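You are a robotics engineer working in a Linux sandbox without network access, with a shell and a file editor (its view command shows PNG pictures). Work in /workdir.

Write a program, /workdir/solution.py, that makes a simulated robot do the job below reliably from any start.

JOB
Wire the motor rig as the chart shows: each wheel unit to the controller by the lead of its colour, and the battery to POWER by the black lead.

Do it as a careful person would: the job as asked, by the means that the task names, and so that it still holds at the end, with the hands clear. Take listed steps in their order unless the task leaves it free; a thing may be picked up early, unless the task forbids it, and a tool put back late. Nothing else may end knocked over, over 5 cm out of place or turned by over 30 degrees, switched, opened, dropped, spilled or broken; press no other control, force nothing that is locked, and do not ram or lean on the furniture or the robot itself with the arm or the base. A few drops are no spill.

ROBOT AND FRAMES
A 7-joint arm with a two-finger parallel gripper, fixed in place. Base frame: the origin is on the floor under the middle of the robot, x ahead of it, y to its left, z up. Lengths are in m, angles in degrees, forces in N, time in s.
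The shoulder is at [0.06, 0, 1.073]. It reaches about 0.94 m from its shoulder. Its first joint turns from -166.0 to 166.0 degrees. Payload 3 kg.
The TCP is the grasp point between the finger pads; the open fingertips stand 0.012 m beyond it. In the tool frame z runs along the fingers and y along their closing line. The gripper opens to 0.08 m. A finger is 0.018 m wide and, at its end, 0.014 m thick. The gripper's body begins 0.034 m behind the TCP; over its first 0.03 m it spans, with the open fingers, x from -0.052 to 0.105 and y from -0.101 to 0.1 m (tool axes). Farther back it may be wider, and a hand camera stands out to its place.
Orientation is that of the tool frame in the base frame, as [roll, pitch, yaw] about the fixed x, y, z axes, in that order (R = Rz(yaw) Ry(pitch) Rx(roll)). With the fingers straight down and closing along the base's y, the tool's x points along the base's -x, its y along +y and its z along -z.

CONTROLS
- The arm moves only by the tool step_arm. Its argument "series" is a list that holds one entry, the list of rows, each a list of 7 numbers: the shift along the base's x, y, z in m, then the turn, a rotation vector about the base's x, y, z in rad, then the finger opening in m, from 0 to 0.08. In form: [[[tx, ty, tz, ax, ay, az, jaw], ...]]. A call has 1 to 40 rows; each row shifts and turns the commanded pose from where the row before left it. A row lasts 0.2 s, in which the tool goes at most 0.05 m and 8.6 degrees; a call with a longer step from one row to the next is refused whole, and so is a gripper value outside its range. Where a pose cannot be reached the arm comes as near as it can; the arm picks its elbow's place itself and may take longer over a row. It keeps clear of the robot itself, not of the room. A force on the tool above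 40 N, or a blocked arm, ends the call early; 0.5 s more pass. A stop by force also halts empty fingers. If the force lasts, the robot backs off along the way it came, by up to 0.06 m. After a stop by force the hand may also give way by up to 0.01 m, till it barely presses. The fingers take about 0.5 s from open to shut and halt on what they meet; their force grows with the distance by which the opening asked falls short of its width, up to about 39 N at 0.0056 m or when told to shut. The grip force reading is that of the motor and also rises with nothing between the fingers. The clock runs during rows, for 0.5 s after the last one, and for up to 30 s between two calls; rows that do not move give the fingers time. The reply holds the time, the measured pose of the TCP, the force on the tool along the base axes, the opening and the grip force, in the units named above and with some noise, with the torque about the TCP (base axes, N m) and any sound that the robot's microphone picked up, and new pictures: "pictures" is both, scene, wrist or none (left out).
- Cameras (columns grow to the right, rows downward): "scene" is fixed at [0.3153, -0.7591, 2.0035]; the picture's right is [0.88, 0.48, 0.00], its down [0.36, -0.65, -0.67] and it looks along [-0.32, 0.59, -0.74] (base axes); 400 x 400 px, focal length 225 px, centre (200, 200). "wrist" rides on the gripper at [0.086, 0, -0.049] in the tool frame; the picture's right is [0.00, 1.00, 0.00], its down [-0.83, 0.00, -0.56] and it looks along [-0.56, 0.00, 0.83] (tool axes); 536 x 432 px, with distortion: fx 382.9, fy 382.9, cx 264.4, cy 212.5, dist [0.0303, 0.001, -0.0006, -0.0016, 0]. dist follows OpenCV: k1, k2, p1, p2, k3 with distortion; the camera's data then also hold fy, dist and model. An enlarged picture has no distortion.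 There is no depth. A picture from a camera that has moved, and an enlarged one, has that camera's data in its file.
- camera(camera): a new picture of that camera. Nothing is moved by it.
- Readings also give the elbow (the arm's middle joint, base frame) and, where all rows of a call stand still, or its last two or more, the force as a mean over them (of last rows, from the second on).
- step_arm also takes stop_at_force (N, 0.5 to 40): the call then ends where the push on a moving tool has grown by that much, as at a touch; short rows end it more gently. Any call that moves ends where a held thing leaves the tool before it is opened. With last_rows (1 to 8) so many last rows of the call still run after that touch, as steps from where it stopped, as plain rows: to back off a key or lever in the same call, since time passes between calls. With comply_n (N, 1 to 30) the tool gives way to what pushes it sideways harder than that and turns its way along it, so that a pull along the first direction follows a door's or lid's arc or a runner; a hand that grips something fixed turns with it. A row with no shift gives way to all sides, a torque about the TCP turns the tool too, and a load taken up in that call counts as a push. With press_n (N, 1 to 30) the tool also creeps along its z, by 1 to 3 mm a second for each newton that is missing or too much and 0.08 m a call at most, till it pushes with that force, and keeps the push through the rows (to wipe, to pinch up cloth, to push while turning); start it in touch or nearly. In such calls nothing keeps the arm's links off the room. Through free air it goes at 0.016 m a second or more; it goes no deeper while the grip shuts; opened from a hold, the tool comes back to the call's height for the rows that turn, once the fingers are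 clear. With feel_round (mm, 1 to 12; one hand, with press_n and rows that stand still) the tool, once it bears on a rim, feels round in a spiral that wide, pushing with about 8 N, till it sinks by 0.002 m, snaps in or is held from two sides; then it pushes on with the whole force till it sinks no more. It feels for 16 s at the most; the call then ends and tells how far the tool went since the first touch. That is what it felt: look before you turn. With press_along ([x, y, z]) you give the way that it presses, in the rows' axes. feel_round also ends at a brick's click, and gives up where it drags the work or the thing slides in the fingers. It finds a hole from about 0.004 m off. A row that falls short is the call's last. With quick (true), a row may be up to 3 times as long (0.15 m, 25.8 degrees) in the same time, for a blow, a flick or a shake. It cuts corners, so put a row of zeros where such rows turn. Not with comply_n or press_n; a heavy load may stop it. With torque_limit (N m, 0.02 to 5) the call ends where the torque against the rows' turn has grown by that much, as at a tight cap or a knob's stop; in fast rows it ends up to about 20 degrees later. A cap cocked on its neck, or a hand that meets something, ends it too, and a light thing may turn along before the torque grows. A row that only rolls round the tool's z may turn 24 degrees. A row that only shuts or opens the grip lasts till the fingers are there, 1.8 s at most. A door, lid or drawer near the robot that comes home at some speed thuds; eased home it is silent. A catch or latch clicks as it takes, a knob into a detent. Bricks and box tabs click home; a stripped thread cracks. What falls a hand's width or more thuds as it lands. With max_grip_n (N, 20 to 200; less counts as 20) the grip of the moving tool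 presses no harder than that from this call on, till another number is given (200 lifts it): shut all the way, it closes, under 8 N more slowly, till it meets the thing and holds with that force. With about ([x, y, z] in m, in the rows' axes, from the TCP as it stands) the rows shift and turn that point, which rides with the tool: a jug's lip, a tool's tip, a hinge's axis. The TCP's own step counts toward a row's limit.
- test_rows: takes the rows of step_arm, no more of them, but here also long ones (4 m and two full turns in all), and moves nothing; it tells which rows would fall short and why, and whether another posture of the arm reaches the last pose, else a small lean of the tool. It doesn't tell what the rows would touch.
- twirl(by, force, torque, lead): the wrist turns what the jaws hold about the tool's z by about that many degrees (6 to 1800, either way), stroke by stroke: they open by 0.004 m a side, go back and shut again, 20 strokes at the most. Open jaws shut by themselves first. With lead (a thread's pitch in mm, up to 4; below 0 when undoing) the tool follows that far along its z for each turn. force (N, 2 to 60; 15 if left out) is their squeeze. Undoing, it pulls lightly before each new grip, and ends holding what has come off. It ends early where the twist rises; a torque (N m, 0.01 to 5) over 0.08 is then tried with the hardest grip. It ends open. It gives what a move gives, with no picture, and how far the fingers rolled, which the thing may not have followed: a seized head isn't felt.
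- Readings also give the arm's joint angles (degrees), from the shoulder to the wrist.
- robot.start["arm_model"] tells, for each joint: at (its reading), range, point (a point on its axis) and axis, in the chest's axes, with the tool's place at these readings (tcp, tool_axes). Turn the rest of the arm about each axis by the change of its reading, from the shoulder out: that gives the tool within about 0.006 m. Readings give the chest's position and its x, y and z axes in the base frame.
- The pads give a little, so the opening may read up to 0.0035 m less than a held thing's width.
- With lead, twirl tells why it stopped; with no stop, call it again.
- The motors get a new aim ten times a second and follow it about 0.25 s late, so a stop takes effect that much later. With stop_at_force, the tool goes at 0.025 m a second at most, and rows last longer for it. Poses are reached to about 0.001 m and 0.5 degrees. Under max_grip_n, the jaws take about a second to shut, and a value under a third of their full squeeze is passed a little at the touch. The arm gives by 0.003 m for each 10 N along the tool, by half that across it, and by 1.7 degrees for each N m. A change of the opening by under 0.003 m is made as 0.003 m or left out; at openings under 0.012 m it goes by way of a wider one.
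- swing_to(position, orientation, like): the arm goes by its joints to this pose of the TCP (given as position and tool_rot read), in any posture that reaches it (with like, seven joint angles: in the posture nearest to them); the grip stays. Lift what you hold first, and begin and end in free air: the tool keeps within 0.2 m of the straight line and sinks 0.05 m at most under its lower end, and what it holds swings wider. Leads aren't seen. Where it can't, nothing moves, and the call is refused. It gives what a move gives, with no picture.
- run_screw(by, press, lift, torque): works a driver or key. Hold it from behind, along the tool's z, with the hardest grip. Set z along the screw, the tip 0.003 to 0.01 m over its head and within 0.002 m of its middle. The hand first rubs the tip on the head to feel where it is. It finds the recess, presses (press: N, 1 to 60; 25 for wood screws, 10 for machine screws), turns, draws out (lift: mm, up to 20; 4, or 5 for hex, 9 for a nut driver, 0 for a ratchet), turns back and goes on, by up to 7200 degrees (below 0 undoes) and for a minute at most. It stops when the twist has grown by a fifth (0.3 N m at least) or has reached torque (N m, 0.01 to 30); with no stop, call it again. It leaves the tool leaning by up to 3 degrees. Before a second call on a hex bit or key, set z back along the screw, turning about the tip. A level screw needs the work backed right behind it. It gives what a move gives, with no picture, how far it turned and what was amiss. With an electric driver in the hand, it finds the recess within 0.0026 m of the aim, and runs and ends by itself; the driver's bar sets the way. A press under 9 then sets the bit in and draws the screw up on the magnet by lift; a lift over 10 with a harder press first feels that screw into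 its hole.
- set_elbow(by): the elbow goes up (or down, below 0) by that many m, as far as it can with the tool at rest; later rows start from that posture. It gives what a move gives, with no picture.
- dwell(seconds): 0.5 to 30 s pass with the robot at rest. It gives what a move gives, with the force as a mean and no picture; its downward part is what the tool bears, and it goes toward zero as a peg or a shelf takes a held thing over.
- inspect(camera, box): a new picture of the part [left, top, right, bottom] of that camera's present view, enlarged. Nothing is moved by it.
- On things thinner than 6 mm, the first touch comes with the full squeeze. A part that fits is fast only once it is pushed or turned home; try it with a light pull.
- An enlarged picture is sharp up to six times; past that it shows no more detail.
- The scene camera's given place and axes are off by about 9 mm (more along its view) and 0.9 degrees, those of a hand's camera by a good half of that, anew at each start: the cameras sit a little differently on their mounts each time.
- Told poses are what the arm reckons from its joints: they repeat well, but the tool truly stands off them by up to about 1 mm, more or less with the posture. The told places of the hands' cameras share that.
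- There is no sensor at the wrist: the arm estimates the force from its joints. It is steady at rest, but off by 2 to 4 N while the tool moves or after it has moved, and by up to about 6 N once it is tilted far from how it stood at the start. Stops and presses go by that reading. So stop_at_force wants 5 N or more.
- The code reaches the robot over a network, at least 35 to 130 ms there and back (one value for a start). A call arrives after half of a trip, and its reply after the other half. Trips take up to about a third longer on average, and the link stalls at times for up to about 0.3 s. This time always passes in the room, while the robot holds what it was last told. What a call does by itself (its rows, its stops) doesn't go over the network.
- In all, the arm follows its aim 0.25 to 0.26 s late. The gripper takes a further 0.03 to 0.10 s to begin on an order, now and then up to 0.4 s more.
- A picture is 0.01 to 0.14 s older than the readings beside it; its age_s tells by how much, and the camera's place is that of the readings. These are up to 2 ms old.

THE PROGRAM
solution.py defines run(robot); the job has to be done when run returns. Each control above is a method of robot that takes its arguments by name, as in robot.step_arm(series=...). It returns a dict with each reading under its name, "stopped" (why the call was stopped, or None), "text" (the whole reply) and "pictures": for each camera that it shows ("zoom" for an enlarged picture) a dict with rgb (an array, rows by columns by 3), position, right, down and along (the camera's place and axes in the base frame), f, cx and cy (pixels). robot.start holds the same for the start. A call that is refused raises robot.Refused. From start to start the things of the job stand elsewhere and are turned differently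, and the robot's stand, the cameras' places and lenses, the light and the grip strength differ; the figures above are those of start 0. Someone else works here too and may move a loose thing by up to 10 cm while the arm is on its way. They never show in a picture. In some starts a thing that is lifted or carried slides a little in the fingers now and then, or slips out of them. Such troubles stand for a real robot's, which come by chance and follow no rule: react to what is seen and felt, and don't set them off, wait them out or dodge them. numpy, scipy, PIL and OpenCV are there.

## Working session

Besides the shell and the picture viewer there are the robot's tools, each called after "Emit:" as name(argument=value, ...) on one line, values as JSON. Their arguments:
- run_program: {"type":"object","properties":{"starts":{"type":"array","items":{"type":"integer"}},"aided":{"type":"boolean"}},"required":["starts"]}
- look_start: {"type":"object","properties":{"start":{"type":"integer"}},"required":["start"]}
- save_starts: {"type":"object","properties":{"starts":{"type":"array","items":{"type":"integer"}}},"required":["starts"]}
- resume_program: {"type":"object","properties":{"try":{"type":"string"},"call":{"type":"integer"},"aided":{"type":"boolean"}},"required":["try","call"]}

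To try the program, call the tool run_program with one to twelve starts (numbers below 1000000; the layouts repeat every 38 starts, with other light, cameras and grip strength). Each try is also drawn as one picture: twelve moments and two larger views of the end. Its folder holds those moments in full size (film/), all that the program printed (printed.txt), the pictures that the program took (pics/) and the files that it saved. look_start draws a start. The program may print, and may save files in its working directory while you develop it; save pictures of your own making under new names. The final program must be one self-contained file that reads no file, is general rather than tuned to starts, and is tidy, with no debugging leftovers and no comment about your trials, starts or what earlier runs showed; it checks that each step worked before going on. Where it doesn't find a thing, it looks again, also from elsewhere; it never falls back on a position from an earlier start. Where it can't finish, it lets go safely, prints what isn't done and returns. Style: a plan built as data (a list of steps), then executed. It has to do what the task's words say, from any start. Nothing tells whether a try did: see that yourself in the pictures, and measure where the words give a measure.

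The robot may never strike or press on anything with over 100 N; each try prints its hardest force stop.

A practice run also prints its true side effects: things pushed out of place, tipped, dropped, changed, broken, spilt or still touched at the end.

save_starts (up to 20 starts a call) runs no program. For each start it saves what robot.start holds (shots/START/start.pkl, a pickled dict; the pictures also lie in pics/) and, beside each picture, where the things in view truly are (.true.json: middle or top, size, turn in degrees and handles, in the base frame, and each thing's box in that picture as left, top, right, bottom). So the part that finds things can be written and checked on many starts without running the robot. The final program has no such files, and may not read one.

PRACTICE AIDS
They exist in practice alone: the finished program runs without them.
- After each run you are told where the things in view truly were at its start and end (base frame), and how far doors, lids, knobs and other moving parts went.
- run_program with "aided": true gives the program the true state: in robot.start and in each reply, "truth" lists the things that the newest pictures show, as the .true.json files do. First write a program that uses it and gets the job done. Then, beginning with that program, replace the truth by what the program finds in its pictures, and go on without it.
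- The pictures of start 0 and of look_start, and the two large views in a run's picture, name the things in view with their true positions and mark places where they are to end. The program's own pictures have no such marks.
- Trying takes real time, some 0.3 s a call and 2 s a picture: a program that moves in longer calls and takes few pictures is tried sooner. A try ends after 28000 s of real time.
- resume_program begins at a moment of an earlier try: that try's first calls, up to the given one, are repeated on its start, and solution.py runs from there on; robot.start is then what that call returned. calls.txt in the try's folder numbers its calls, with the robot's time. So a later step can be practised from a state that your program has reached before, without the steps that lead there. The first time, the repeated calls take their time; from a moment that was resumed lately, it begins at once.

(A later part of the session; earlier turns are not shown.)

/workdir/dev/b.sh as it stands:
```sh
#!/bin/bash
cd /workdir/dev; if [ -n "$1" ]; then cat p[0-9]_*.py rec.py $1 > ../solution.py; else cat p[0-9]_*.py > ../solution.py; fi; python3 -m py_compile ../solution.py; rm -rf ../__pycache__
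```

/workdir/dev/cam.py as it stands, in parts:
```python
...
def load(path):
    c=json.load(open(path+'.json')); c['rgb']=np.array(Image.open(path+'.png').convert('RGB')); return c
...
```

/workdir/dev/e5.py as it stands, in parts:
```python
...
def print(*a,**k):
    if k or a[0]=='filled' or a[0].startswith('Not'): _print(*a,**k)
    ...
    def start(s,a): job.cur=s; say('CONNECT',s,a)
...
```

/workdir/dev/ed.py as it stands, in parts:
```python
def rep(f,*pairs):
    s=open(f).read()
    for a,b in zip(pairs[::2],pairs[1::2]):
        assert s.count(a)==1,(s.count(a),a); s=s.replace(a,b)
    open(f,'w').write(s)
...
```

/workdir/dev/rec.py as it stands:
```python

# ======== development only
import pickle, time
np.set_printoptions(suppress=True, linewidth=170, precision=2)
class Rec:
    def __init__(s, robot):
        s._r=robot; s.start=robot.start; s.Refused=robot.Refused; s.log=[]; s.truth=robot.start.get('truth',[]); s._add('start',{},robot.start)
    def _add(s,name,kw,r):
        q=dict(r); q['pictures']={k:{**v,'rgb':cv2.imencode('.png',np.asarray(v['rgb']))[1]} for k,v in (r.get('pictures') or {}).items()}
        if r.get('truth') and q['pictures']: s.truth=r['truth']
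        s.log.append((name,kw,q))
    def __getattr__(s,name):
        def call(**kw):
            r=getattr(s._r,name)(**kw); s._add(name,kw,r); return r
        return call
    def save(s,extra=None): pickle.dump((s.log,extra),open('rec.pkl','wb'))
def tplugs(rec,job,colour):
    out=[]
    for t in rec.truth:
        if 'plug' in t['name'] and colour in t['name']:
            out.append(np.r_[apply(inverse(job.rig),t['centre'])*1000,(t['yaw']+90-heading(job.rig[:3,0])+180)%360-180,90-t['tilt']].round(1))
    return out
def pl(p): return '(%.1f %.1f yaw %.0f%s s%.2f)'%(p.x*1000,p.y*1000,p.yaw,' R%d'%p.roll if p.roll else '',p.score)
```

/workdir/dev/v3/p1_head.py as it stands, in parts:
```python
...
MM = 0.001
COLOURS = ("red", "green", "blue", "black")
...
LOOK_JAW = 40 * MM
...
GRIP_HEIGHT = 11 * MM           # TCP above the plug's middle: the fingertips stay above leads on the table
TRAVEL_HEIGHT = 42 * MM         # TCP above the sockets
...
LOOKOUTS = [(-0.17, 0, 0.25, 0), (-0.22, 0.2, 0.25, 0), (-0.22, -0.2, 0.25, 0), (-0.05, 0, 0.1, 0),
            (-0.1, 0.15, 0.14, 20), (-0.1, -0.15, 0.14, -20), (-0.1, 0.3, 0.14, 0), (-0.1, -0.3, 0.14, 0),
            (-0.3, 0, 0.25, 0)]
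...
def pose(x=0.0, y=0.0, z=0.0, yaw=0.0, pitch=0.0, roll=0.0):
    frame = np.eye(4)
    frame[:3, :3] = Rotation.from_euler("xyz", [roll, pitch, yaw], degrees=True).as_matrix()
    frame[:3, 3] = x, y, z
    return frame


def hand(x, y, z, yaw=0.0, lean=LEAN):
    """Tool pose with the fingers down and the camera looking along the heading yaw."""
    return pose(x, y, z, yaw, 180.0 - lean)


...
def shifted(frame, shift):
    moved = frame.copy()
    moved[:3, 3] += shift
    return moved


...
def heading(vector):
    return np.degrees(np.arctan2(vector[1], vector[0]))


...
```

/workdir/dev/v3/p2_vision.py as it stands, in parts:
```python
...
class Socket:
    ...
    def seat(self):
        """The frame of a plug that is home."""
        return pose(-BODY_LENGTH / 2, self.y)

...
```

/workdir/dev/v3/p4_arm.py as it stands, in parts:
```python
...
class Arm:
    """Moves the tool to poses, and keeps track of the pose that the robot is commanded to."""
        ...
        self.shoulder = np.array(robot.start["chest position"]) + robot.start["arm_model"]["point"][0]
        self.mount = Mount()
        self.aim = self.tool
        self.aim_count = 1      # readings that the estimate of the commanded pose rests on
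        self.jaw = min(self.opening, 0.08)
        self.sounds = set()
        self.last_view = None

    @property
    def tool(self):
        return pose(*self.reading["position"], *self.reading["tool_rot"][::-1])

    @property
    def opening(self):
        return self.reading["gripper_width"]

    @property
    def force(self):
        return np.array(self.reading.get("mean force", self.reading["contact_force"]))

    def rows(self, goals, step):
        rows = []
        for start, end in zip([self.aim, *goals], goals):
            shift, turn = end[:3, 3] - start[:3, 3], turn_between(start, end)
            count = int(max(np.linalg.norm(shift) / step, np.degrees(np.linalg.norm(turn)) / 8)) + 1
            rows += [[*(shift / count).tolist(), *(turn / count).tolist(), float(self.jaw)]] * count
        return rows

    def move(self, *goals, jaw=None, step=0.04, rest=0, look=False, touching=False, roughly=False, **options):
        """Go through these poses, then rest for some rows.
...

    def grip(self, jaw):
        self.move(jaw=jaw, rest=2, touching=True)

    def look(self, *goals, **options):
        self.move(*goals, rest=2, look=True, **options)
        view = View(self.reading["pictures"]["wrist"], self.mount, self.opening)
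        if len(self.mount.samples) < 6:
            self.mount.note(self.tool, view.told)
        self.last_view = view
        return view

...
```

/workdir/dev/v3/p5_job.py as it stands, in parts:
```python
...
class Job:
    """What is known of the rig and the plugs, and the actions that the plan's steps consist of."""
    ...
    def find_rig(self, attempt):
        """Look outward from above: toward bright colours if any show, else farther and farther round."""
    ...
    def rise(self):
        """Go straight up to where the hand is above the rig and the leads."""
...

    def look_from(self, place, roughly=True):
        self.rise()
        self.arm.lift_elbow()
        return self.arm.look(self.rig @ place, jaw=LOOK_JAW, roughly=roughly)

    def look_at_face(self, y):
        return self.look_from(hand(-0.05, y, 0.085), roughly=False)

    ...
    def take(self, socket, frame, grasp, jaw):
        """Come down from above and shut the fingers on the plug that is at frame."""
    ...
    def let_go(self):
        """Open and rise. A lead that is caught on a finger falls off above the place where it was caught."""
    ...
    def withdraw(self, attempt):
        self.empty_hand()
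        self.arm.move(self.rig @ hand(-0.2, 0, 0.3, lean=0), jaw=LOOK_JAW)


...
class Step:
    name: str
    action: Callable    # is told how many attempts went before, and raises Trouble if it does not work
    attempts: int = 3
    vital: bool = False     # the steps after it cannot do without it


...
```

Emit:
run_program(starts=[64621], aided=true)

```text
start 64621: the program ran to its end; ended at 65 s after 26 calls; force stops 0; side effects: none; picture: runs/038_start64621/film.png
truly, at the start (base frame, m): red motor lead middle [0.355, 0.378, 0.743]; red motor plug middle [0.407, 0.501, 0.747], turned -45.0 degrees; red motor plug middle [0.478, 0.431, 0.747], turned -45.0 degrees; green motor lead middle [0.461, 0.268, 0.743]; green motor plug middle [0.549, 0.369, 0.747], turned -63.0 degrees; green motor plug middle [0.594, 0.28, 0.747], turned -63.0 degrees; blue motor lead middle [0.222, 0.51, 0.743]; blue motor plug middle [0.314, 0.607, 0.747], turned -66.0 degrees; blue motor plug middle [0.355, 0.516, 0.747], turned -66.0 degrees; black power lead middle [0.49, 0.143, 0.743]; black power plug middle [0.515, 0.274, 0.747], turned -31.0 degrees
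truly, at the end (base frame, m): red motor lead middle [0.355, 0.378, 0.743]; red motor plug middle [0.407, 0.501, 0.747], turned -45.0 degrees; green motor lead middle [0.461, 0.268, 0.743]; blue motor lead middle [0.222, 0.51, 0.743]; blue motor plug middle [0.314, 0.607, 0.747], turned -66.0 degrees; blue motor plug middle [0.355, 0.516, 0.747], turned -66.0 degrees; black power lead middle [0.49, 0.143, 0.743]; wiring chart middle [0.761, 0.571, 0.873], turned -47.0 degrees
ok 0 8
1 the hand did not get there 17
ok 2 26
0 start 0.0 0 [0.15 0.51 1.05] [ 80  -4   1 126   0  58  80] [0.07 0.06 1.39]
1 step_ 3.2 13 [0.14 0.44 1.15] [ 87 -23  -6 131  -3  66   2] [ 0.06 -0.05  1.4 ]
2 step_ 5.8 8 [0.32 0.37 1.15] [ 73 -24 -16 131  -7  67   6] [ 0.07 -0.06  1.39]
3 step_ 7.3 4 [0.28 0.36 1.08] [ 73 -23 -14 140  -6  63  18] [ 0.06 -0.05  1.4 ]
4 step_ 10.0 10 [0.48 0.16 1.08] [ 60 -21 -36 134 -14  63 -14] [ 0.08 -0.07  1.39]
5 step_ 13.9 10 [0.68 0.24 0.86] [ 48  37 -29 106  36  37 -48] [0.25 0.16 1.28]
6 step_ 15.8 6 [0.58 0.35 0.86] [ 64  31 -30 117  33  30 -34] [0.19 0.18 1.31]
7 step_ 17.6 6 [0.47 0.46 0.86] [ 80  30 -31 120  30  28 -17] [0.14 0.21 1.31]
8 step_ 19.5 6 [0.36 0.56 0.86] [ 93  33 -32 114  27  30   0] [0.09 0.23 1.3 ]
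9 step_ 31.7 9 [0.31 0.41 1.04] [106 -14 -45 134 -12  56  23] [ 0.12 -0.    1.39]
10 step_ 34.4 10 [0.53 0.18 1.04] [ 96 -16 -72 128 -18  58 -10] [ 0.14 -0.05  1.38]
11 step_ 37.9 9 [0.68 0.24 0.86] [ 153  -50 -126  104  -51   44    5] [ 0.33 -0.07  1.24]
12 set_e 39.1 0 [0.69 0.24 0.86] [ 162  -42 -138  105  -37   37   -3] [ 0.32 -0.03  1.26]
13 step_ 40.9 6 [0.58 0.35 0.86] [ 157  -49 -120  114  -61   43   26] [ 0.33 -0.04  1.25]
14 set_e 42.0 0 [0.58 0.35 0.86] [ 163  -42 -128  115  -51   37   21] [ 0.32 -0.01  1.27]
15 step_ 43.8 6 [0.47 0.46 0.86] [ 164  -59 -110  115  -76   54   46] [ 0.36 -0.01  1.21]
16 set_e 44.8 0 [0.47 0.46 0.86] [ 164  -59 -110  115  -76   54   46] [ 0.36 -0.01  1.21]
17 step_ 46.0 6 [0.43 0.49 0.86] [164 -91 -91 114 -99  83  53] [ 0.39 -0.01  1.07]
18 set_e 46.9 0 [0.43 0.49 0.86] [164 -91 -91 114 -99  83  53] [ 0.39 -0.01  1.07]
19 step_ 49.7 11 [0.29 0.33 1.12] [144 -76 -56 133 -56 104  60] [ 0.34 -0.12  1.19]
20 set_e 52.1 0 [0.29 0.33 1.12] [ 75 -29 -16 139  -9  69  18] [ 0.06 -0.09  1.39]
21 step_ 54.4 8 [0.44 0.17 1.12] [ 64 -30 -35 136 -18  71  -5] [ 0.06 -0.11  1.38]
22 set_e 56.5 0 [0.44 0.17 1.12] [ 58 -28 -30 136 -14  70  -8] [ 0.05 -0.1   1.38]
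23 step_ 59.3 11 [0.68 0.24 0.86] [ 47  36 -27 106  34  36 -47] [0.26 0.15 1.28]
24 step_ 61.1 6 [0.58 0.35 0.86] [ 62  30 -27 117  30  29 -32] [0.2  0.17 1.31]
25 step_ 63.0 6 [0.47 0.46 0.87] [ 77  28 -28 120  26  27 -14] [0.15 0.2  1.32]
26 step_ 64.8 6 [0.36 0.56 0.86] [ 91  32 -29 114  24  30   2] [0.1  0.23 1.3 ]
```

```bash
cd /workdir/dev; cat > t21.py <<'E'
import pickle,glob,numpy as np
rows=[];outer=[]
for f in sorted(glob.glob('/workdir/runs/0[123]*/rec.pkl')):
    try: log,ex=pickle.load(open(f,'rb'))
    except Exception as e: continue
    J=np.array([r['joint angles'] for n,k,r in log if 'joint angles' in r])
    if len(J)<10: continue
    near=J[:,1]<3
    ex_=[(i,int(J[i,1]),int(J[i,2]),int(J[i+1,1]),int(J[i+1,2])) for i in range(len(J)-1) if near[i] and (not near[i+1] or abs(J[i+1,2])>90>abs(J[i,2]))]
    rows+= [(f.split('/')[-2],)+e for e in ex_]
    outer.append((np.abs(J[~near,2]).max(),np.abs(J[:,2]).max(),f.split('/')[-2]))
print(len(outer),len(rows))
for r in sorted(rows,key=lambda r:-abs(r[3]))[:25]: print(r)
first=np.array([r[3] for r in rows if r[1]<9]); print('first',np.percentile(first,[0,5,25,50,75,100]))
print(sorted(outer)[-8:]); print(sorted(outer,key=lambda o:o[1])[-8:])
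E
python3 t21.py; python3 -c "
import pickle;S=pickle.load(open('/workdir/shots/64621/start.pkl','rb'));print(S['arm_model'])"
```

```text
120 251
('015_start44', 254, -82, -89, -85, -100)
('015_start44', 262, -98, -89, -89, -97)
('015_start44', 270, -83, -89, -83, -101)
('015_start44', 279, -98, -89, -89, -97)
('015_start44', 295, -98, -89, -89, -97)
('015_start44', 320, -83, -89, -83, -101)
('015_start44', 322, -93, -89, -82, -101)
('015_start44', 329, -98, -89, -90, -97)
('015_start44', 354, -93, -89, -84, -100)
('015_start44', 360, -98, -89, -89, -97)
('015_start44', 368, -83, -89, -83, -101)
('015_start44', 370, -93, -89, -85, -99)
('015_start44', 376, -98, -89, -89, -98)
('015_start44', 386, -93, -89, -82, -101)
('015_start44', 393, -88, -89, -83, -100)
('015_start44', 247, -88, -88, -84, -100)
('015_start44', 256, -98, -87, -85, -100)
('015_start44', 324, -66, -75, -82, -101)
('015_start44', 388, -66, -75, -82, -101)
('015_start44', 252, -58, -74, -77, -104)
('015_start44', 258, -69, -74, -84, -100)
('015_start44', 268, -57, -74, -76, -104)
('015_start44', 274, -70, -74, -85, -99)
('015_start44', 284, -57, -74, -77, -104)
('015_start44', 290, -69, -74, -85, -100)
first [-36.   -29.15 -21.   -12.    -1.25  25.  ]
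[(np.float64(57.4), np.float64(57.4), '029_start215'), (np.float64(58.2), np.float64(58.2), '031_start102'), (np.float64(59.6), np.float64(59.6), '028_start101'), (np.float64(61.7), np.float64(61.7), '028_start63'), (np.float64(61.7), np.float64(113.4), '015_start44'), (np.float64(64.2), np.float64(64.2), '015_start41'), (np.float64(67.1), np.float64(67.1), '032_start116'), (np.float64(93.7), np.float64(93.7), '032_start96')]
[(np.float64(58.2), np.float64(58.2), '031_start102'), (np.float64(59.6), np.float64(59.6), '028_start101'), (np.float64(61.7), np.float64(61.7), '028_start63'), (np.float64(64.2), np.float64(64.2), '015_start41'), (np.float64(67.1), np.float64(67.1), '032_start116'), (np.float64(93.7), np.float64(93.7), '032_start96'), (np.float64(61.7), np.float64(113.4), '015_start44'), (np.float64(31.7), np.float64(138.3), '038_start64621')]
{'at': [79.58, -3.8, 0.65, 125.56, -0.04, 58.28, 80.17], 'range': [[-164.0, 164.0], [-99.0, 99.0], [-164.0, 164.0], [6.0, 174.0], [-164.0, 164.0], [-33.0, 179.0], [-209.0, 119.0]], 'point': [[0.06, 0.0, 0.0], [0.06, 0.0, 0.0], [0.0562, -0.0206, 0.3153], [0.0702, 0.0605, 0.3208], [0.133, 0.4251, 0.1888], [0.133, 0.4251, 0.1888], [0.1481, 0.5117, 0.0818]], 'axis': [[0.0, 0.0, 1.0], [-0.9835, 0.1808, 0.0], [-0.012, -0.0652, 0.9978], [-0.9855, 0.1697, -0.0008], [0.1447, 0.8379, -0.5263], [-0.9856, 0.1693, -0.0013], [0.0012, -0.0009, -1.0]], 'slides': [False, False, False, False, False, False, False], 'tcp': [0.1482, 0.5116, -0.0182], 'tool_axes': [[-1.0, -0.0014, -0.0012], [-0.0014, 1.0, -0.0009], [0.0012, -0.0009, -1.0]]}
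```

```bash
cd /workdir; ls runs/035_start87428/pics | grep png | tail -32 | tr '\n' ' '; python3 - <<'E'
import glob,cv2,numpy as np
F=sorted(glob.glob('runs/035_start87428/pics/*_wrist.png'))[-6:]
ims=[(255*(cv2.imread(f)/255)**0.75).astype(np.uint8) for f in F]
cv2.imwrite('pics/end87428.png',np.vstack([np.hstack(ims[:3]),np.hstack(ims[3:])]))
E
```

```text
052_zoom.png 067_wrist.png 075_wrist.png 078_wrist.png 079_zoom.png 093_wrist.png 100_wrist.png 103_wrist.png 104_zoom.png 118_wrist.png 125_wrist.png 128_wrist.png 129_zoom.png 142_wrist.png 149_wrist.png 151_wrist.png 153_zoom.png 165_wrist.png 172_wrist.png 174_wrist.png 175_zoom.png 188_wrist.png 189_wrist.png 191_wrist.png 201_wrist.png 207_wrist.png 210_wrist.png 211_zoom.png 224_wrist.png 225_wrist.png 226_wrist.png 227_wrist.png 
```

View /workdir/pics/end87428.png

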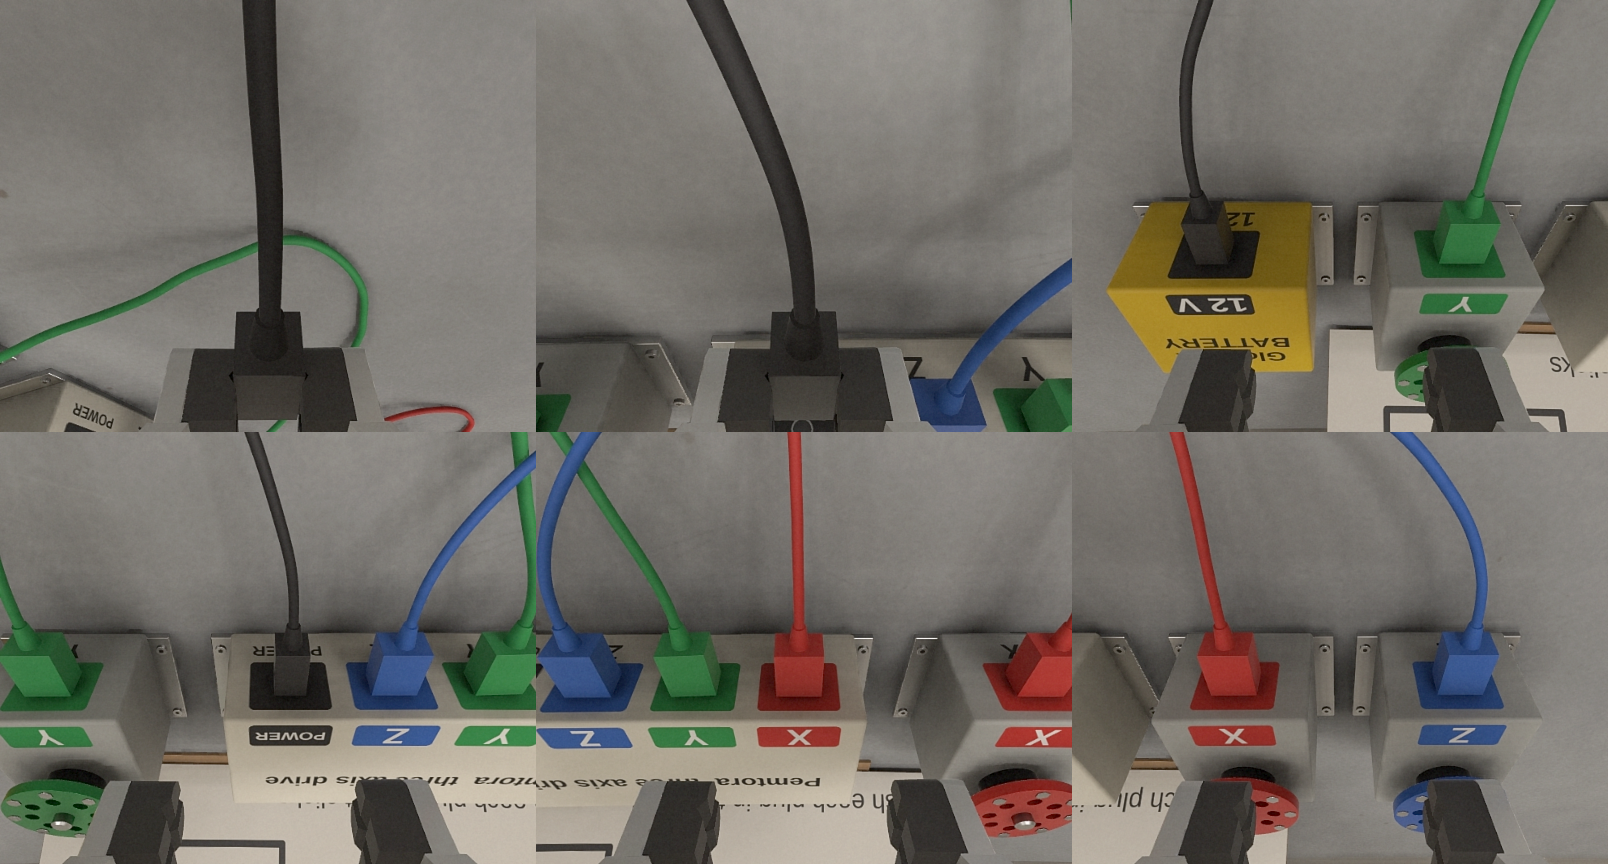

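```bash
cd /workdir/dev; cat > e11.py <<'E'
def run(robot):
    rec=Rec(robot); job=Job(rec); arm=job.arm; arm.look()
    P=[t for t in rec.truth if 'plug' in t['name']]
    red=max((t for t in P if 'red' in t['name']),key=lambda t:t['centre'][1])
    job.rig=pose(*red['centre'],45)@pose(0.013,-0.175)
    job.sockets=[Socket(c,u,y,True) for c,u,y in (('green','controller',.023),('red','wheel unit',.175))]
    for c in COLOURS: print(c,*tplugs(rec,job,c))
    for s in job.sockets:
        job.look_at_face(s.y)
        job.take(s,s.seat,s.seat@hand(-3*MM,0,GRIP_HEIGHT-2*MM),0.029)
        arm.look(); print(s,'held',*tplugs(rec,job,s.colour),arm.reading.get('heard'),arm.sounds)
        for k in range(7):
            arm.move(shifted(arm.aim,-1.5*MM*job.rig[:3,0]),step=1*MM,rest=2,touching=True,look=True)
            print(' ',k,(arm.force@job.rig[:3,:3]).round(1),min(tplugs(rec,job,s.colour),key=lambda t:abs(t[1]-s.y*1000),default=None),arm.reading.get('heard'))
        job.let_go()
E
bash b.sh e11.py
```

```text
(no output)
```

Emit:
resume_program(try="035_start87428", call=191, aided=true)

```text
start 87428: the program ran to its end; ended at 434 s after 31 calls; force stops 0; side effects: none; picture: runs/039_start87428/film.png
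truly, at the start (base frame, m): red motor lead middle [0.426, 0.468, 0.743]; green motor lead middle [0.528, 0.355, 0.743]; green motor plug middle [0.657, 0.391, 0.747], turned -52.0 degrees; blue motor lead middle [0.31, 0.531, 0.743]; black power lead middle [0.516, 0.178, 0.74]; black power plug middle [0.508, 0.311, 0.747], turned -18.0 degrees; black power plug middle [0.603, 0.28, 0.747], turned -18.0 degrees
truly, at the end (base frame, m): red motor lead middle [0.409, 0.534, 0.75]; red motor plug middle [0.45, 0.659, 0.747], turned -44.0 degrees; red motor plug middle [0.534, 0.589, 0.78], turned -45.0 degrees; green motor lead middle [0.56, 0.391, 0.75]; blue motor lead middle [0.423, 0.559, 0.761]; blue motor plug middle [0.388, 0.734, 0.78], turned -45.0 degrees; wiring chart middle [0.777, 0.694, 0.873], turned -47.0 degrees
red [-13. 175.   0.   0.   0.] [-13.   68.9   0.    0.    0. ]
green [-14.4  22.3   0.    3.    0. ] [ -13.7 -175.     0.     0.     0. ]
blue [-13.7 274.7   0.    0.    0. ] [-13. -23.   0.   0.   0.]
black [-13.7 -69.    0.    0.    0. ] [ -13.7 -285.3    0.     0.     0. ]
green lead to the controller held [-13.7  23.    0.    1.    0. ] None set()
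  0 [ 2.   1.2 -0.8] [-13.7  23.    0.    1.   -1. ] None
  1 [ 6.1  0.4 -0.8] [-15.1  23.    0.    1.   -1. ] None
  2 [ 6.2 -0.3 -0.4] [-16.5  23.    0.    1.   -1. ] None
  3 [ 6.7 -0.4 -0.2] [-17.2  22.3   0.    1.   -1. ] None
  4 [-0.9 -0.  -0.5] [-20.8  23.    0.    1.    0. ] pop
  5 [-0.3  1.  -0.9] [-22.2  23.    0.    1.    0. ] None
  6 [ 0.4  0.1 -1.1] [-22.9  22.3   0.    1.    0. ] None
red lead to the wheel unit held [-13. 175.   0.   0.   0.] None {'pop'}
  0 [3.3 0.7 0.3] [-13. 175.   0.   0.   0.] None
  1 [6.3 1.5 0.3] [-13. 175.   0.   0.   0.] None
  2 [8.2 0.  0.6] [-15.8 175.    0.    0.    0. ] None
  3 [8.2 0.8 0.4] [-17.2 175.    0.    0.    0. ] None
  4 [-0.5 -0.7  1. ] [-21.5 175.    0.    0.    0. ] pop
  5 [-0.9 -0.5 -0.2] [-22.9 175.    0.    0.    0. ] None
  6 [-0.1 -1.6 -0.5] [-22.9 175.    0.    0.    0. ] None
```

```bash
cd /workdir/dev; sed -i "s/^for r in sorted(rows.*/print(*[r[2:] for r in sorted([r for r in rows if r[0]!='015_start44' or r[1]<245],key=lambda r:-abs(r[3]))[:40]])/" t21.py; python3 t21.py | head -3; python3 - <<'E'
import pickle,glob,numpy as np
E=[];n=0;cnt={30:0,35:0,40:0,45:0}
for f in sorted(glob.glob('/workdir/runs/02[89]*/rec.pkl')+glob.glob('/workdir/runs/03[012]*/rec.pkl')):
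    log,ex=pickle.load(open(f,'rb')); n+=1
    log=[l for l in log if 'joint angles' in l[2]]
    for i,(nm,k,r) in enumerate(log):
        if nm=='set_elbow': E.append(tuple(int(v) for v in (*log[i-1][2]['joint angles'][1:3],*r['joint angles'][1:3])))
        if nm=='step_arm' and r['pictures'] and abs(r['gripper_width']-.04)<.002:
            for c in cnt: cnt[c]+=abs(log[i-1][2]['joint angles'][2])>c
print(n,len(E),cnt); print(*E[:50])
E
cat ed.py
```

```text
120 251
(-16, -72, -50, -126) (-16, -67, -62, -113) (-28, -63, 27, -43) (-14, 59, 30, 36) (-19, 46, 30, 35) (-8, -45, 31, -23) (-12, -44, 33, -30) (0, -44, 23, -25) (-28, 42, 31, 38) (-21, 41, 25, 27) (-19, -41, 33, -28) (-19, -40, 33, -29) (-21, -39, 28, -32) (-6, -38, 19, -28) (-17, -37, 21, -25) (-7, -37, 38, -33) (-18, -37, 32, -26) (-10, -36, 43, -26) (-20, -36, 36, -29) (-9, 34, 25, 22) (-17, -34, 20, -24) (2, 34, 53, 12) (-10, -34, 43, -24) (-17, 31, 24, 24) (-10, -31, 42, -22) (-1, -31, 50, -23) (-14, -30, 39, -23) (-43, 30, 28, 25) (-17, 29, 23, 23) (-15, -29, 37, -24) (-28, -29, 36, -27) (-14, -28, 39, -22) (-13, -27, 39, -21) (-24, -27, 30, -25) (-25, -27, 30, -25) (-31, -27, 27, -27) (-32, -27, 27, -27) (-7, -26, 38, -15) (2, 25, 58, 23) (2, 25, 52, 6)
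first [-36.   -29.15 -21.   -12.    -1.25  25.  ]
46 13 {30: 49, 35: 28, 40: 11, 45: 6}
(24, -59, 17, -46) (-33, -30, -31, -25) (26, -61, 14, -35) (22, -57, 14, -34) (-31, 31, -30, 25) (22, -57, 14, -37) (-33, -30, -31, -24) (37, -30, 35, -23) (20, -47, 18, -42) (16, -58, 13, -53) (22, -48, 19, -42) (34, -33, 32, -26) (43, -38, 35, -10)
def rep(f,*pairs):
    s=open(f).read()
    for a,b in zip(pairs[::2],pairs[1::2]):
        assert s.count(a)==1,(s.count(a),a); s=s.replace(a,b)
    open(f,'w').write(s)
def between(f,a,b,new):
    s=open(f).read(); i=s.index(a); j=s.index(b,i+1) if b else len(s); open(f,'w').write(s[:i]+new+s[j:])
```

```bash
cd /workdir/dev; python3 - <<'E'
exec(open('ed.py').read())
rep('p4_arm.py','''    def grip(self, jaw):''','''    @property
    def twisted(self):
        """Whether the upper arm is rolled so far that the shoulder may flip over when the hand goes out."""
        return abs(self.reading["joint angles"][2]) > 45

    def untwist(self):
        """Swing, in free air, to the upright posture that has the same pose of the tool."""
        like = [float(heading(self.tool[:3, 3] - self.shoulder)), 0, 0, 120, 0, 60, 0]
        position, orientation = self.reading["position"], self.reading["tool_rot"]
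        self.reading = self.robot.swing_to(position=position, orientation=orientation, like=like)
        self.aim, self.aim_count = self.tool, 0

    def grip(self, jaw):''')
rep('p5_job.py','''    def look_from(self, place, roughly=True):
        self.rise()
''','''    def stand_back(self):
        self.arm.move(self.rig @ hand(-0.22, 0, 0.3, lean=0), jaw=LOOK_JAW, roughly=True)

    def look_from(self, place, roughly=True):
        self.rise()
        if self.arm.twisted:
            self.stand_back()
            self.arm.untwist()
''','''        self.arm.move(self.rig @ hand(-0.2, 0, 0.3, lean=0), jaw=LOOK_JAW)
''','''        self.stand_back()
''')
E
cat > e10.py <<'E'
def run(robot):
    rec=Rec(robot); job=Job(rec); arm=job.arm
    job.find_rig(0); rng=np.random.default_rng(1)
    def t(f,*a):
        try: f(*a)
        except (Trouble,robot.Refused) as e: print('TROUBLE',f.__name__,str(e)[:200],len(rec.log)-1)
    for a in range(3): t(job.survey,a)
    tw=Arm.twisted; Arm.twisted=False
    for a in (1,1): 
        for p in (hand(-.2,.16,.26,lean=0),hand(-.2,-.16,.26,lean=0),hand(-.05,-.23,.085),hand(-.05,.22,.085)):
            if abs(arm.reading['joint angles'][2])<100: arm.move(job.rig@p,roughly=True)
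    Arm.twisted=tw; print('forced',arm.reading['joint angles'])
    arm.look=lambda *g,**k: arm.move(*g,**k)
    for n in range(10):
        s=job.sockets[rng.integers(8)]
        for x,y,z,yaw in LOOKOUTS[:rng.integers(1,10)]: t(job.look_from,hand(x,np.clip(s.y+y,-.42,.42),z,yaw,0))
        t(job.look_from,hand(rng.uniform(-.22,-.05),s.y+rng.uniform(-.1,.1),TRAVEL_HEIGHT,rng.uniform(-45,45)),False)
        t(job.look_at_face,s.y)
    J=np.array([r['joint angles'] for n,k,r in rec.log]); print('max',np.abs(J).max(0),len(J))
    for i,(n,k,r) in enumerate(rec.log):
        if n=='swing_to': print(i,round(r['time_s']-rec.log[i-1][2]['time_s'],1),J[i-1,:3].astype(int),J[i,:3].astype(int),r['stopped'] or '',end='; ')
    print([r['text'][:400] for n,k,r in rec.log if n=='swing_to'][:1])
E
bash b.sh e10.py
```

```text
(no output)
```

Emit:
run_program(starts=[64621,1,2,11], aided=true)

```text
start 64621: the program ran to its end; ended at 249 s after 94 calls; force stops 0; side effects: none; picture: runs/040_start64621/film.png
truly, at the start (base frame, m): red motor lead middle [0.355, 0.378, 0.743]; red motor plug middle [0.407, 0.501, 0.747], turned -45.0 degrees; red motor plug middle [0.478, 0.431, 0.747], turned -45.0 degrees; green motor lead middle [0.461, 0.268, 0.743]; green motor plug middle [0.549, 0.369, 0.747], turned -63.0 degrees; green motor plug middle [0.594, 0.28, 0.747], turned -63.0 degrees; blue motor lead middle [0.222, 0.51, 0.743]; blue motor plug middle [0.314, 0.607, 0.747], turned -66.0 degrees; blue motor plug middle [0.355, 0.516, 0.747], turned -66.0 degrees; black power lead middle [0.49, 0.143, 0.743]; black power plug middle [0.515, 0.274, 0.747], turned -31.0 degrees
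truly, at the end (base frame, m): green motor lead middle [0.461, 0.268, 0.743]; green motor plug middle [0.549, 0.369, 0.747], turned -63.0 degrees; green motor plug middle [0.594, 0.28, 0.747], turned -63.0 degrees; black power lead middle [0.49, 0.143, 0.743]; black power plug middle [0.599, 0.22, 0.747], turned -32.0 degrees; wiring chart middle [0.761, 0.571, 0.873], turned -47.0 degrees
forced [150.1, -53.7, -121.9, 102.9, -56.2, 47.0, 7.5]
max [150.1  53.7 121.9 143.2  56.2  70.8  80.2] 95
11 2.4 [ 93 -27 -48] [ 38 -17   0] ; 31 2.7 [107 -38 -59] [ 39 -17   0] ; ['time_s: 36.1\nposition: [0.4049, 0.2832, 1.0801]\ntool_rot: [179.7, 0.1, -134.9]\ncontact_force: [-0.9, -2.0, 1.8]\ntorque: [0.33, -0.13, 0.1]\ngripper_width: 0.04\ngrasp_force: 0.0\njoint angles: [38.9, -17.9, 0.4, 136.6, 0.5, 61.3, -6.1]\nelbow: [0.045, -0.0111, 1.3991]\nchest position: [-0.0001, -0.0001, 1.073]\nchest axes: [[1.0, 0.0, 0.0], [0.0, 1.0, 0.0], [0.0, 0.0, 1.0]]']

start 1: the program ran to its end; ended at 233 s after 94 calls; force stops 0; side effects: none; picture: runs/040_start1/film.png
truly, at the start (base frame, m): red motor lead middle [0.265, 0.38, 0.743]; red motor plug middle [0.335, 0.494, 0.747], turned -54.0 degrees; red motor plug middle [0.394, 0.413, 0.747], turned -54.0 degrees; green motor lead middle [0.337, 0.255, 0.744]; green motor plug middle [0.413, 0.364, 0.747], turned -56.0 degrees; green motor plug middle [0.468, 0.278, 0.747], turned -52.0 degrees; blue motor lead middle [0.121, 0.436, 0.743]; black power lead middle [0.444, 0.228, 0.743]; black power plug middle [0.507, 0.345, 0.747], turned -51.0 degrees; black power plug middle [0.572, 0.269, 0.747], turned -51.0 degrees; wiring chart middle [0.71, 0.504, 0.873], turned -45.0 degrees
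truly, at the end (base frame, m): red motor lead middle [0.265, 0.38, 0.743]; green motor lead middle [0.337, 0.255, 0.744]; green motor plug middle [0.468, 0.278, 0.747], turned -52.0 degrees; blue motor lead middle [0.121, 0.436, 0.743]; black power lead middle [0.444, 0.228, 0.743]; black power plug middle [0.507, 0.345, 0.747], turned -51.0 degrees; black power plug middle [0.572, 0.269, 0.747], turned -51.0 degrees; wiring chart middle [0.71, 0.504, 0.873], turned -45.0 degrees
forced [142.5, -48.7, -116.9, 117.7, -61.1, 43.3, 15.9]
max [142.5  48.7 116.9 150.7  61.1  74.1  81.7] 95
11 1.7 [ 80 -32 -30] [ 46 -28   0] ; 31 2.5 [106 -45 -50] [ 45 -27   1] ; ['time_s: 34.3\nposition: [0.3283, 0.2863, 1.0798]\ntool_rot: [-180.0, 0.5, -134.9]\ncontact_force: [-1.4, -1.6, 1.2]\ntorque: [0.11, -0.18, -0.02]\ngripper_width: 0.0401\ngrasp_force: 0.0\njoint angles: [46.1, -28.1, 0.7, 145.7, 0.4, 61.9, 1.5]\nelbow: [0.0058, -0.0541, 1.391]\nchest position: [-0.0001, -0.0, 1.0731]\nchest axes: [[1.0, 0.0, 0.0], [0.0, 1.0, 0.0], [0.0, 0.0, 1.0]]']

start 2: the program ran to its end; ended at 237 s after 92 calls; force stops 0; side effects: none; picture: runs/040_start2/film.png
truly, at the start (base frame, m): red motor lead middle [0.163, 0.528, 0.743]; red motor plug middle [0.255, 0.625, 0.747], turned -66.0 degrees; red motor plug middle [0.296, 0.534, 0.747], turned -66.0 degrees; green motor lead middle [0.293, 0.362, 0.743]; green motor plug middle [0.354, 0.481, 0.747], turned -49.0 degrees; green motor plug middle [0.42, 0.406, 0.747], turned -49.0 degrees; blue motor plug middle [0.194, 0.517, 0.747], turned -46.0 degrees; black power lead middle [0.409, 0.313, 0.743]; black power plug middle [0.493, 0.417, 0.747], turned -61.0 degrees; black power plug middle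 [0.541, 0.329, 0.747], turned -61.0 degrees
truly, at the end (base frame, m): red motor lead middle [0.163, 0.528, 0.743]; green motor lead middle [0.293, 0.362, 0.743]; blue motor lead middle [0.069, 0.471, 0.738]; black power lead middle [0.409, 0.313, 0.743]; black power plug middle [0.493, 0.417, 0.747], turned -61.0 degrees; black power plug middle [0.541, 0.329, 0.747], turned -61.0 degrees; wiring chart middle [0.561, 0.774, 0.873], turned -46.0 degrees
forced [161.4, -47.1, -120.2, 115.3, -60.7, 42.7, 31.2]
max [161.4  72.  120.2 141.2  60.7  82.9  78. ] 93
29 3.3 [138 -35 -64] [ 48 -13  15] ; ['time_s: 93.2\nposition: [0.2597, 0.4292, 1.0808]\ntool_rot: [-179.6, 0.5, -135.3]\ncontact_force: [0.5, 0.5, 0.5]\ntorque: [0.04, 0.1, -0.03]\ngripper_width: 0.04\ngrasp_force: 0.1\njoint angles: [48.6, -13.8, 15.7, 132.0, 3.7, 61.0, 17.5]\nelbow: [0.044, 0.0161, 1.399]\nchest position: [0.0001, 0.0002, 1.0731]\nchest axes: [[1.0, 0.0, 0.0], [0.0, 1.0, 0.0], [0.0, 0.0, 1.0]]']

start 11: the program ran to its end; ended at 239 s after 95 calls; force stops 0; side effects: none; picture: runs/040_start11/film.png
truly, at the start (base frame, m): red motor lead middle [0.469, 0.302, 0.743]; red motor plug middle [0.51, 0.43, 0.747], turned -40.0 degrees; red motor plug middle [0.587, 0.366, 0.747], turned -40.0 degrees; green motor lead middle [0.571, 0.335, 0.743]; green motor plug middle [0.628, 0.455, 0.747], turned -48.0 degrees; green motor plug middle [0.696, 0.381, 0.747], turned -48.0 degrees; blue motor lead middle [0.281, 0.484, 0.743]; blue motor plug middle [0.341, 0.604, 0.747], turned -48.0 degrees; blue motor plug middle [0.407, 0.529, 0.747], turned -48.0 degrees; black power lead middle [0.59, 0.119, 0.741]; black power plug middle [0.614, 0.25, 0.747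], turned -32.0 degrees
truly, at the end (base frame, m): red motor lead middle [0.469, 0.302, 0.743]; red motor plug middle [0.587, 0.366, 0.747], turned -40.0 degrees; green motor lead middle [0.571, 0.335, 0.743]; green motor plug middle [0.628, 0.455, 0.747], turned -48.0 degrees; green motor plug middle [0.696, 0.381, 0.747], turned -48.0 degrees; blue motor lead middle [0.281, 0.484, 0.743]; black power lead middle [0.59, 0.119, 0.741]; wiring chart middle [0.821, 0.617, 0.873], turned -48.0 degrees
forced [86.8, 48.9, -33.6, 87.7, 31.9, 43.2, -2.5]
max [104.5  55.3  55.4 134.8  39.2  68.7  76.8] 96
17 2.3 [ 91   0 -50] [ 91   0 -50] ; ['time_s: 65.7\nposition: [0.4716, 0.36, 1.0809]\ntool_rot: [-180.0, 0.0, -135.1]\ncontact_force: [2.2, 0.5, 0.5]\ntorque: [-0.16, 0.25, 0.09]\ngripper_width: 0.04\ngrasp_force: 0.1\njoint angles: [91.7, -0.9, -50.3, 117.7, -0.7, 62.8, -3.2]\nelbow: [0.1219, 0.05, 1.3901]\nchest position: [0.0, -0.0001, 1.073]\nchest axes: [[1.0, 0.0, 0.0], [0.0, 1.0, 0.0], [0.0, 0.0, 1.0]]']
```

```bash
cd /workdir/dev; python3 - <<'E'
exec(open('ed.py').read())
rep('p5_job.py','    action: Callable    # is told','    action: Callable        # is told')
E
bash b.sh; mkdir -p v4; cp p[0-9]_*.py ../solution.py v4/; diff v3/solution.py ../solution.py; awk 'length>120' ../solution.py | wc -l; grep -n -i -E "truth|open\(|pickle|debug|trial" ../solution.py; python3 - <<'E'
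import ast,re
s=open('/workdir/solution.py').read(); t=ast.parse(s)
names=[n.name for n in ast.walk(t) if isinstance(n,(ast.FunctionDef,ast.ClassDef))]+[n.targets[0].id for n in t.body if isinstance(n,ast.Assign)]+[a.asname or a.name for n in t.body if isinstance(n,(ast.Import,ast.ImportFrom)) for a in n.names]
print('unused',[n for n in names if len(re.findall(r'\b%s\b'%n,s))<2])
E
```

```text
950a951,962
>     @property
>     def twisted(self):
>         """Whether the upper arm is rolled so far that the shoulder may flip over when the hand goes out."""
>         return abs(self.reading["joint angles"][2]) > 45
> 
>     def untwist(self):
>         """Swing, in free air, to the upright posture that has the same pose of the tool."""
>         like = [float(heading(self.tool[:3, 3] - self.shoulder)), 0, 0, 120, 0, 60, 0]
>         position, orientation = self.reading["position"], self.reading["tool_rot"]
>         self.reading = self.robot.swing_to(position=position, orientation=orientation, like=like)
>         self.aim, self.aim_count = self.tool, 0
> 
1109a1122,1124
>     def stand_back(self):
>         self.arm.move(self.rig @ hand(-0.22, 0, 0.3, lean=0), jaw=LOOK_JAW, roughly=True)
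> 
1111a1127,1129
>         if self.arm.twisted:
>             self.stand_back()
>             self.arm.untwist()
1411c1429
<         self.arm.move(self.rig @ hand(-0.2, 0, 0.3, lean=0), jaw=LOOK_JAW)
---
>         self.stand_back()
1419c1437
<     action: Callable    # is told how many attempts went before, and raises Trouble if it does not work
---
>     action: Callable        # is told how many attempts went before, and raises Trouble if it does not work
0
unused ['__str__']
```

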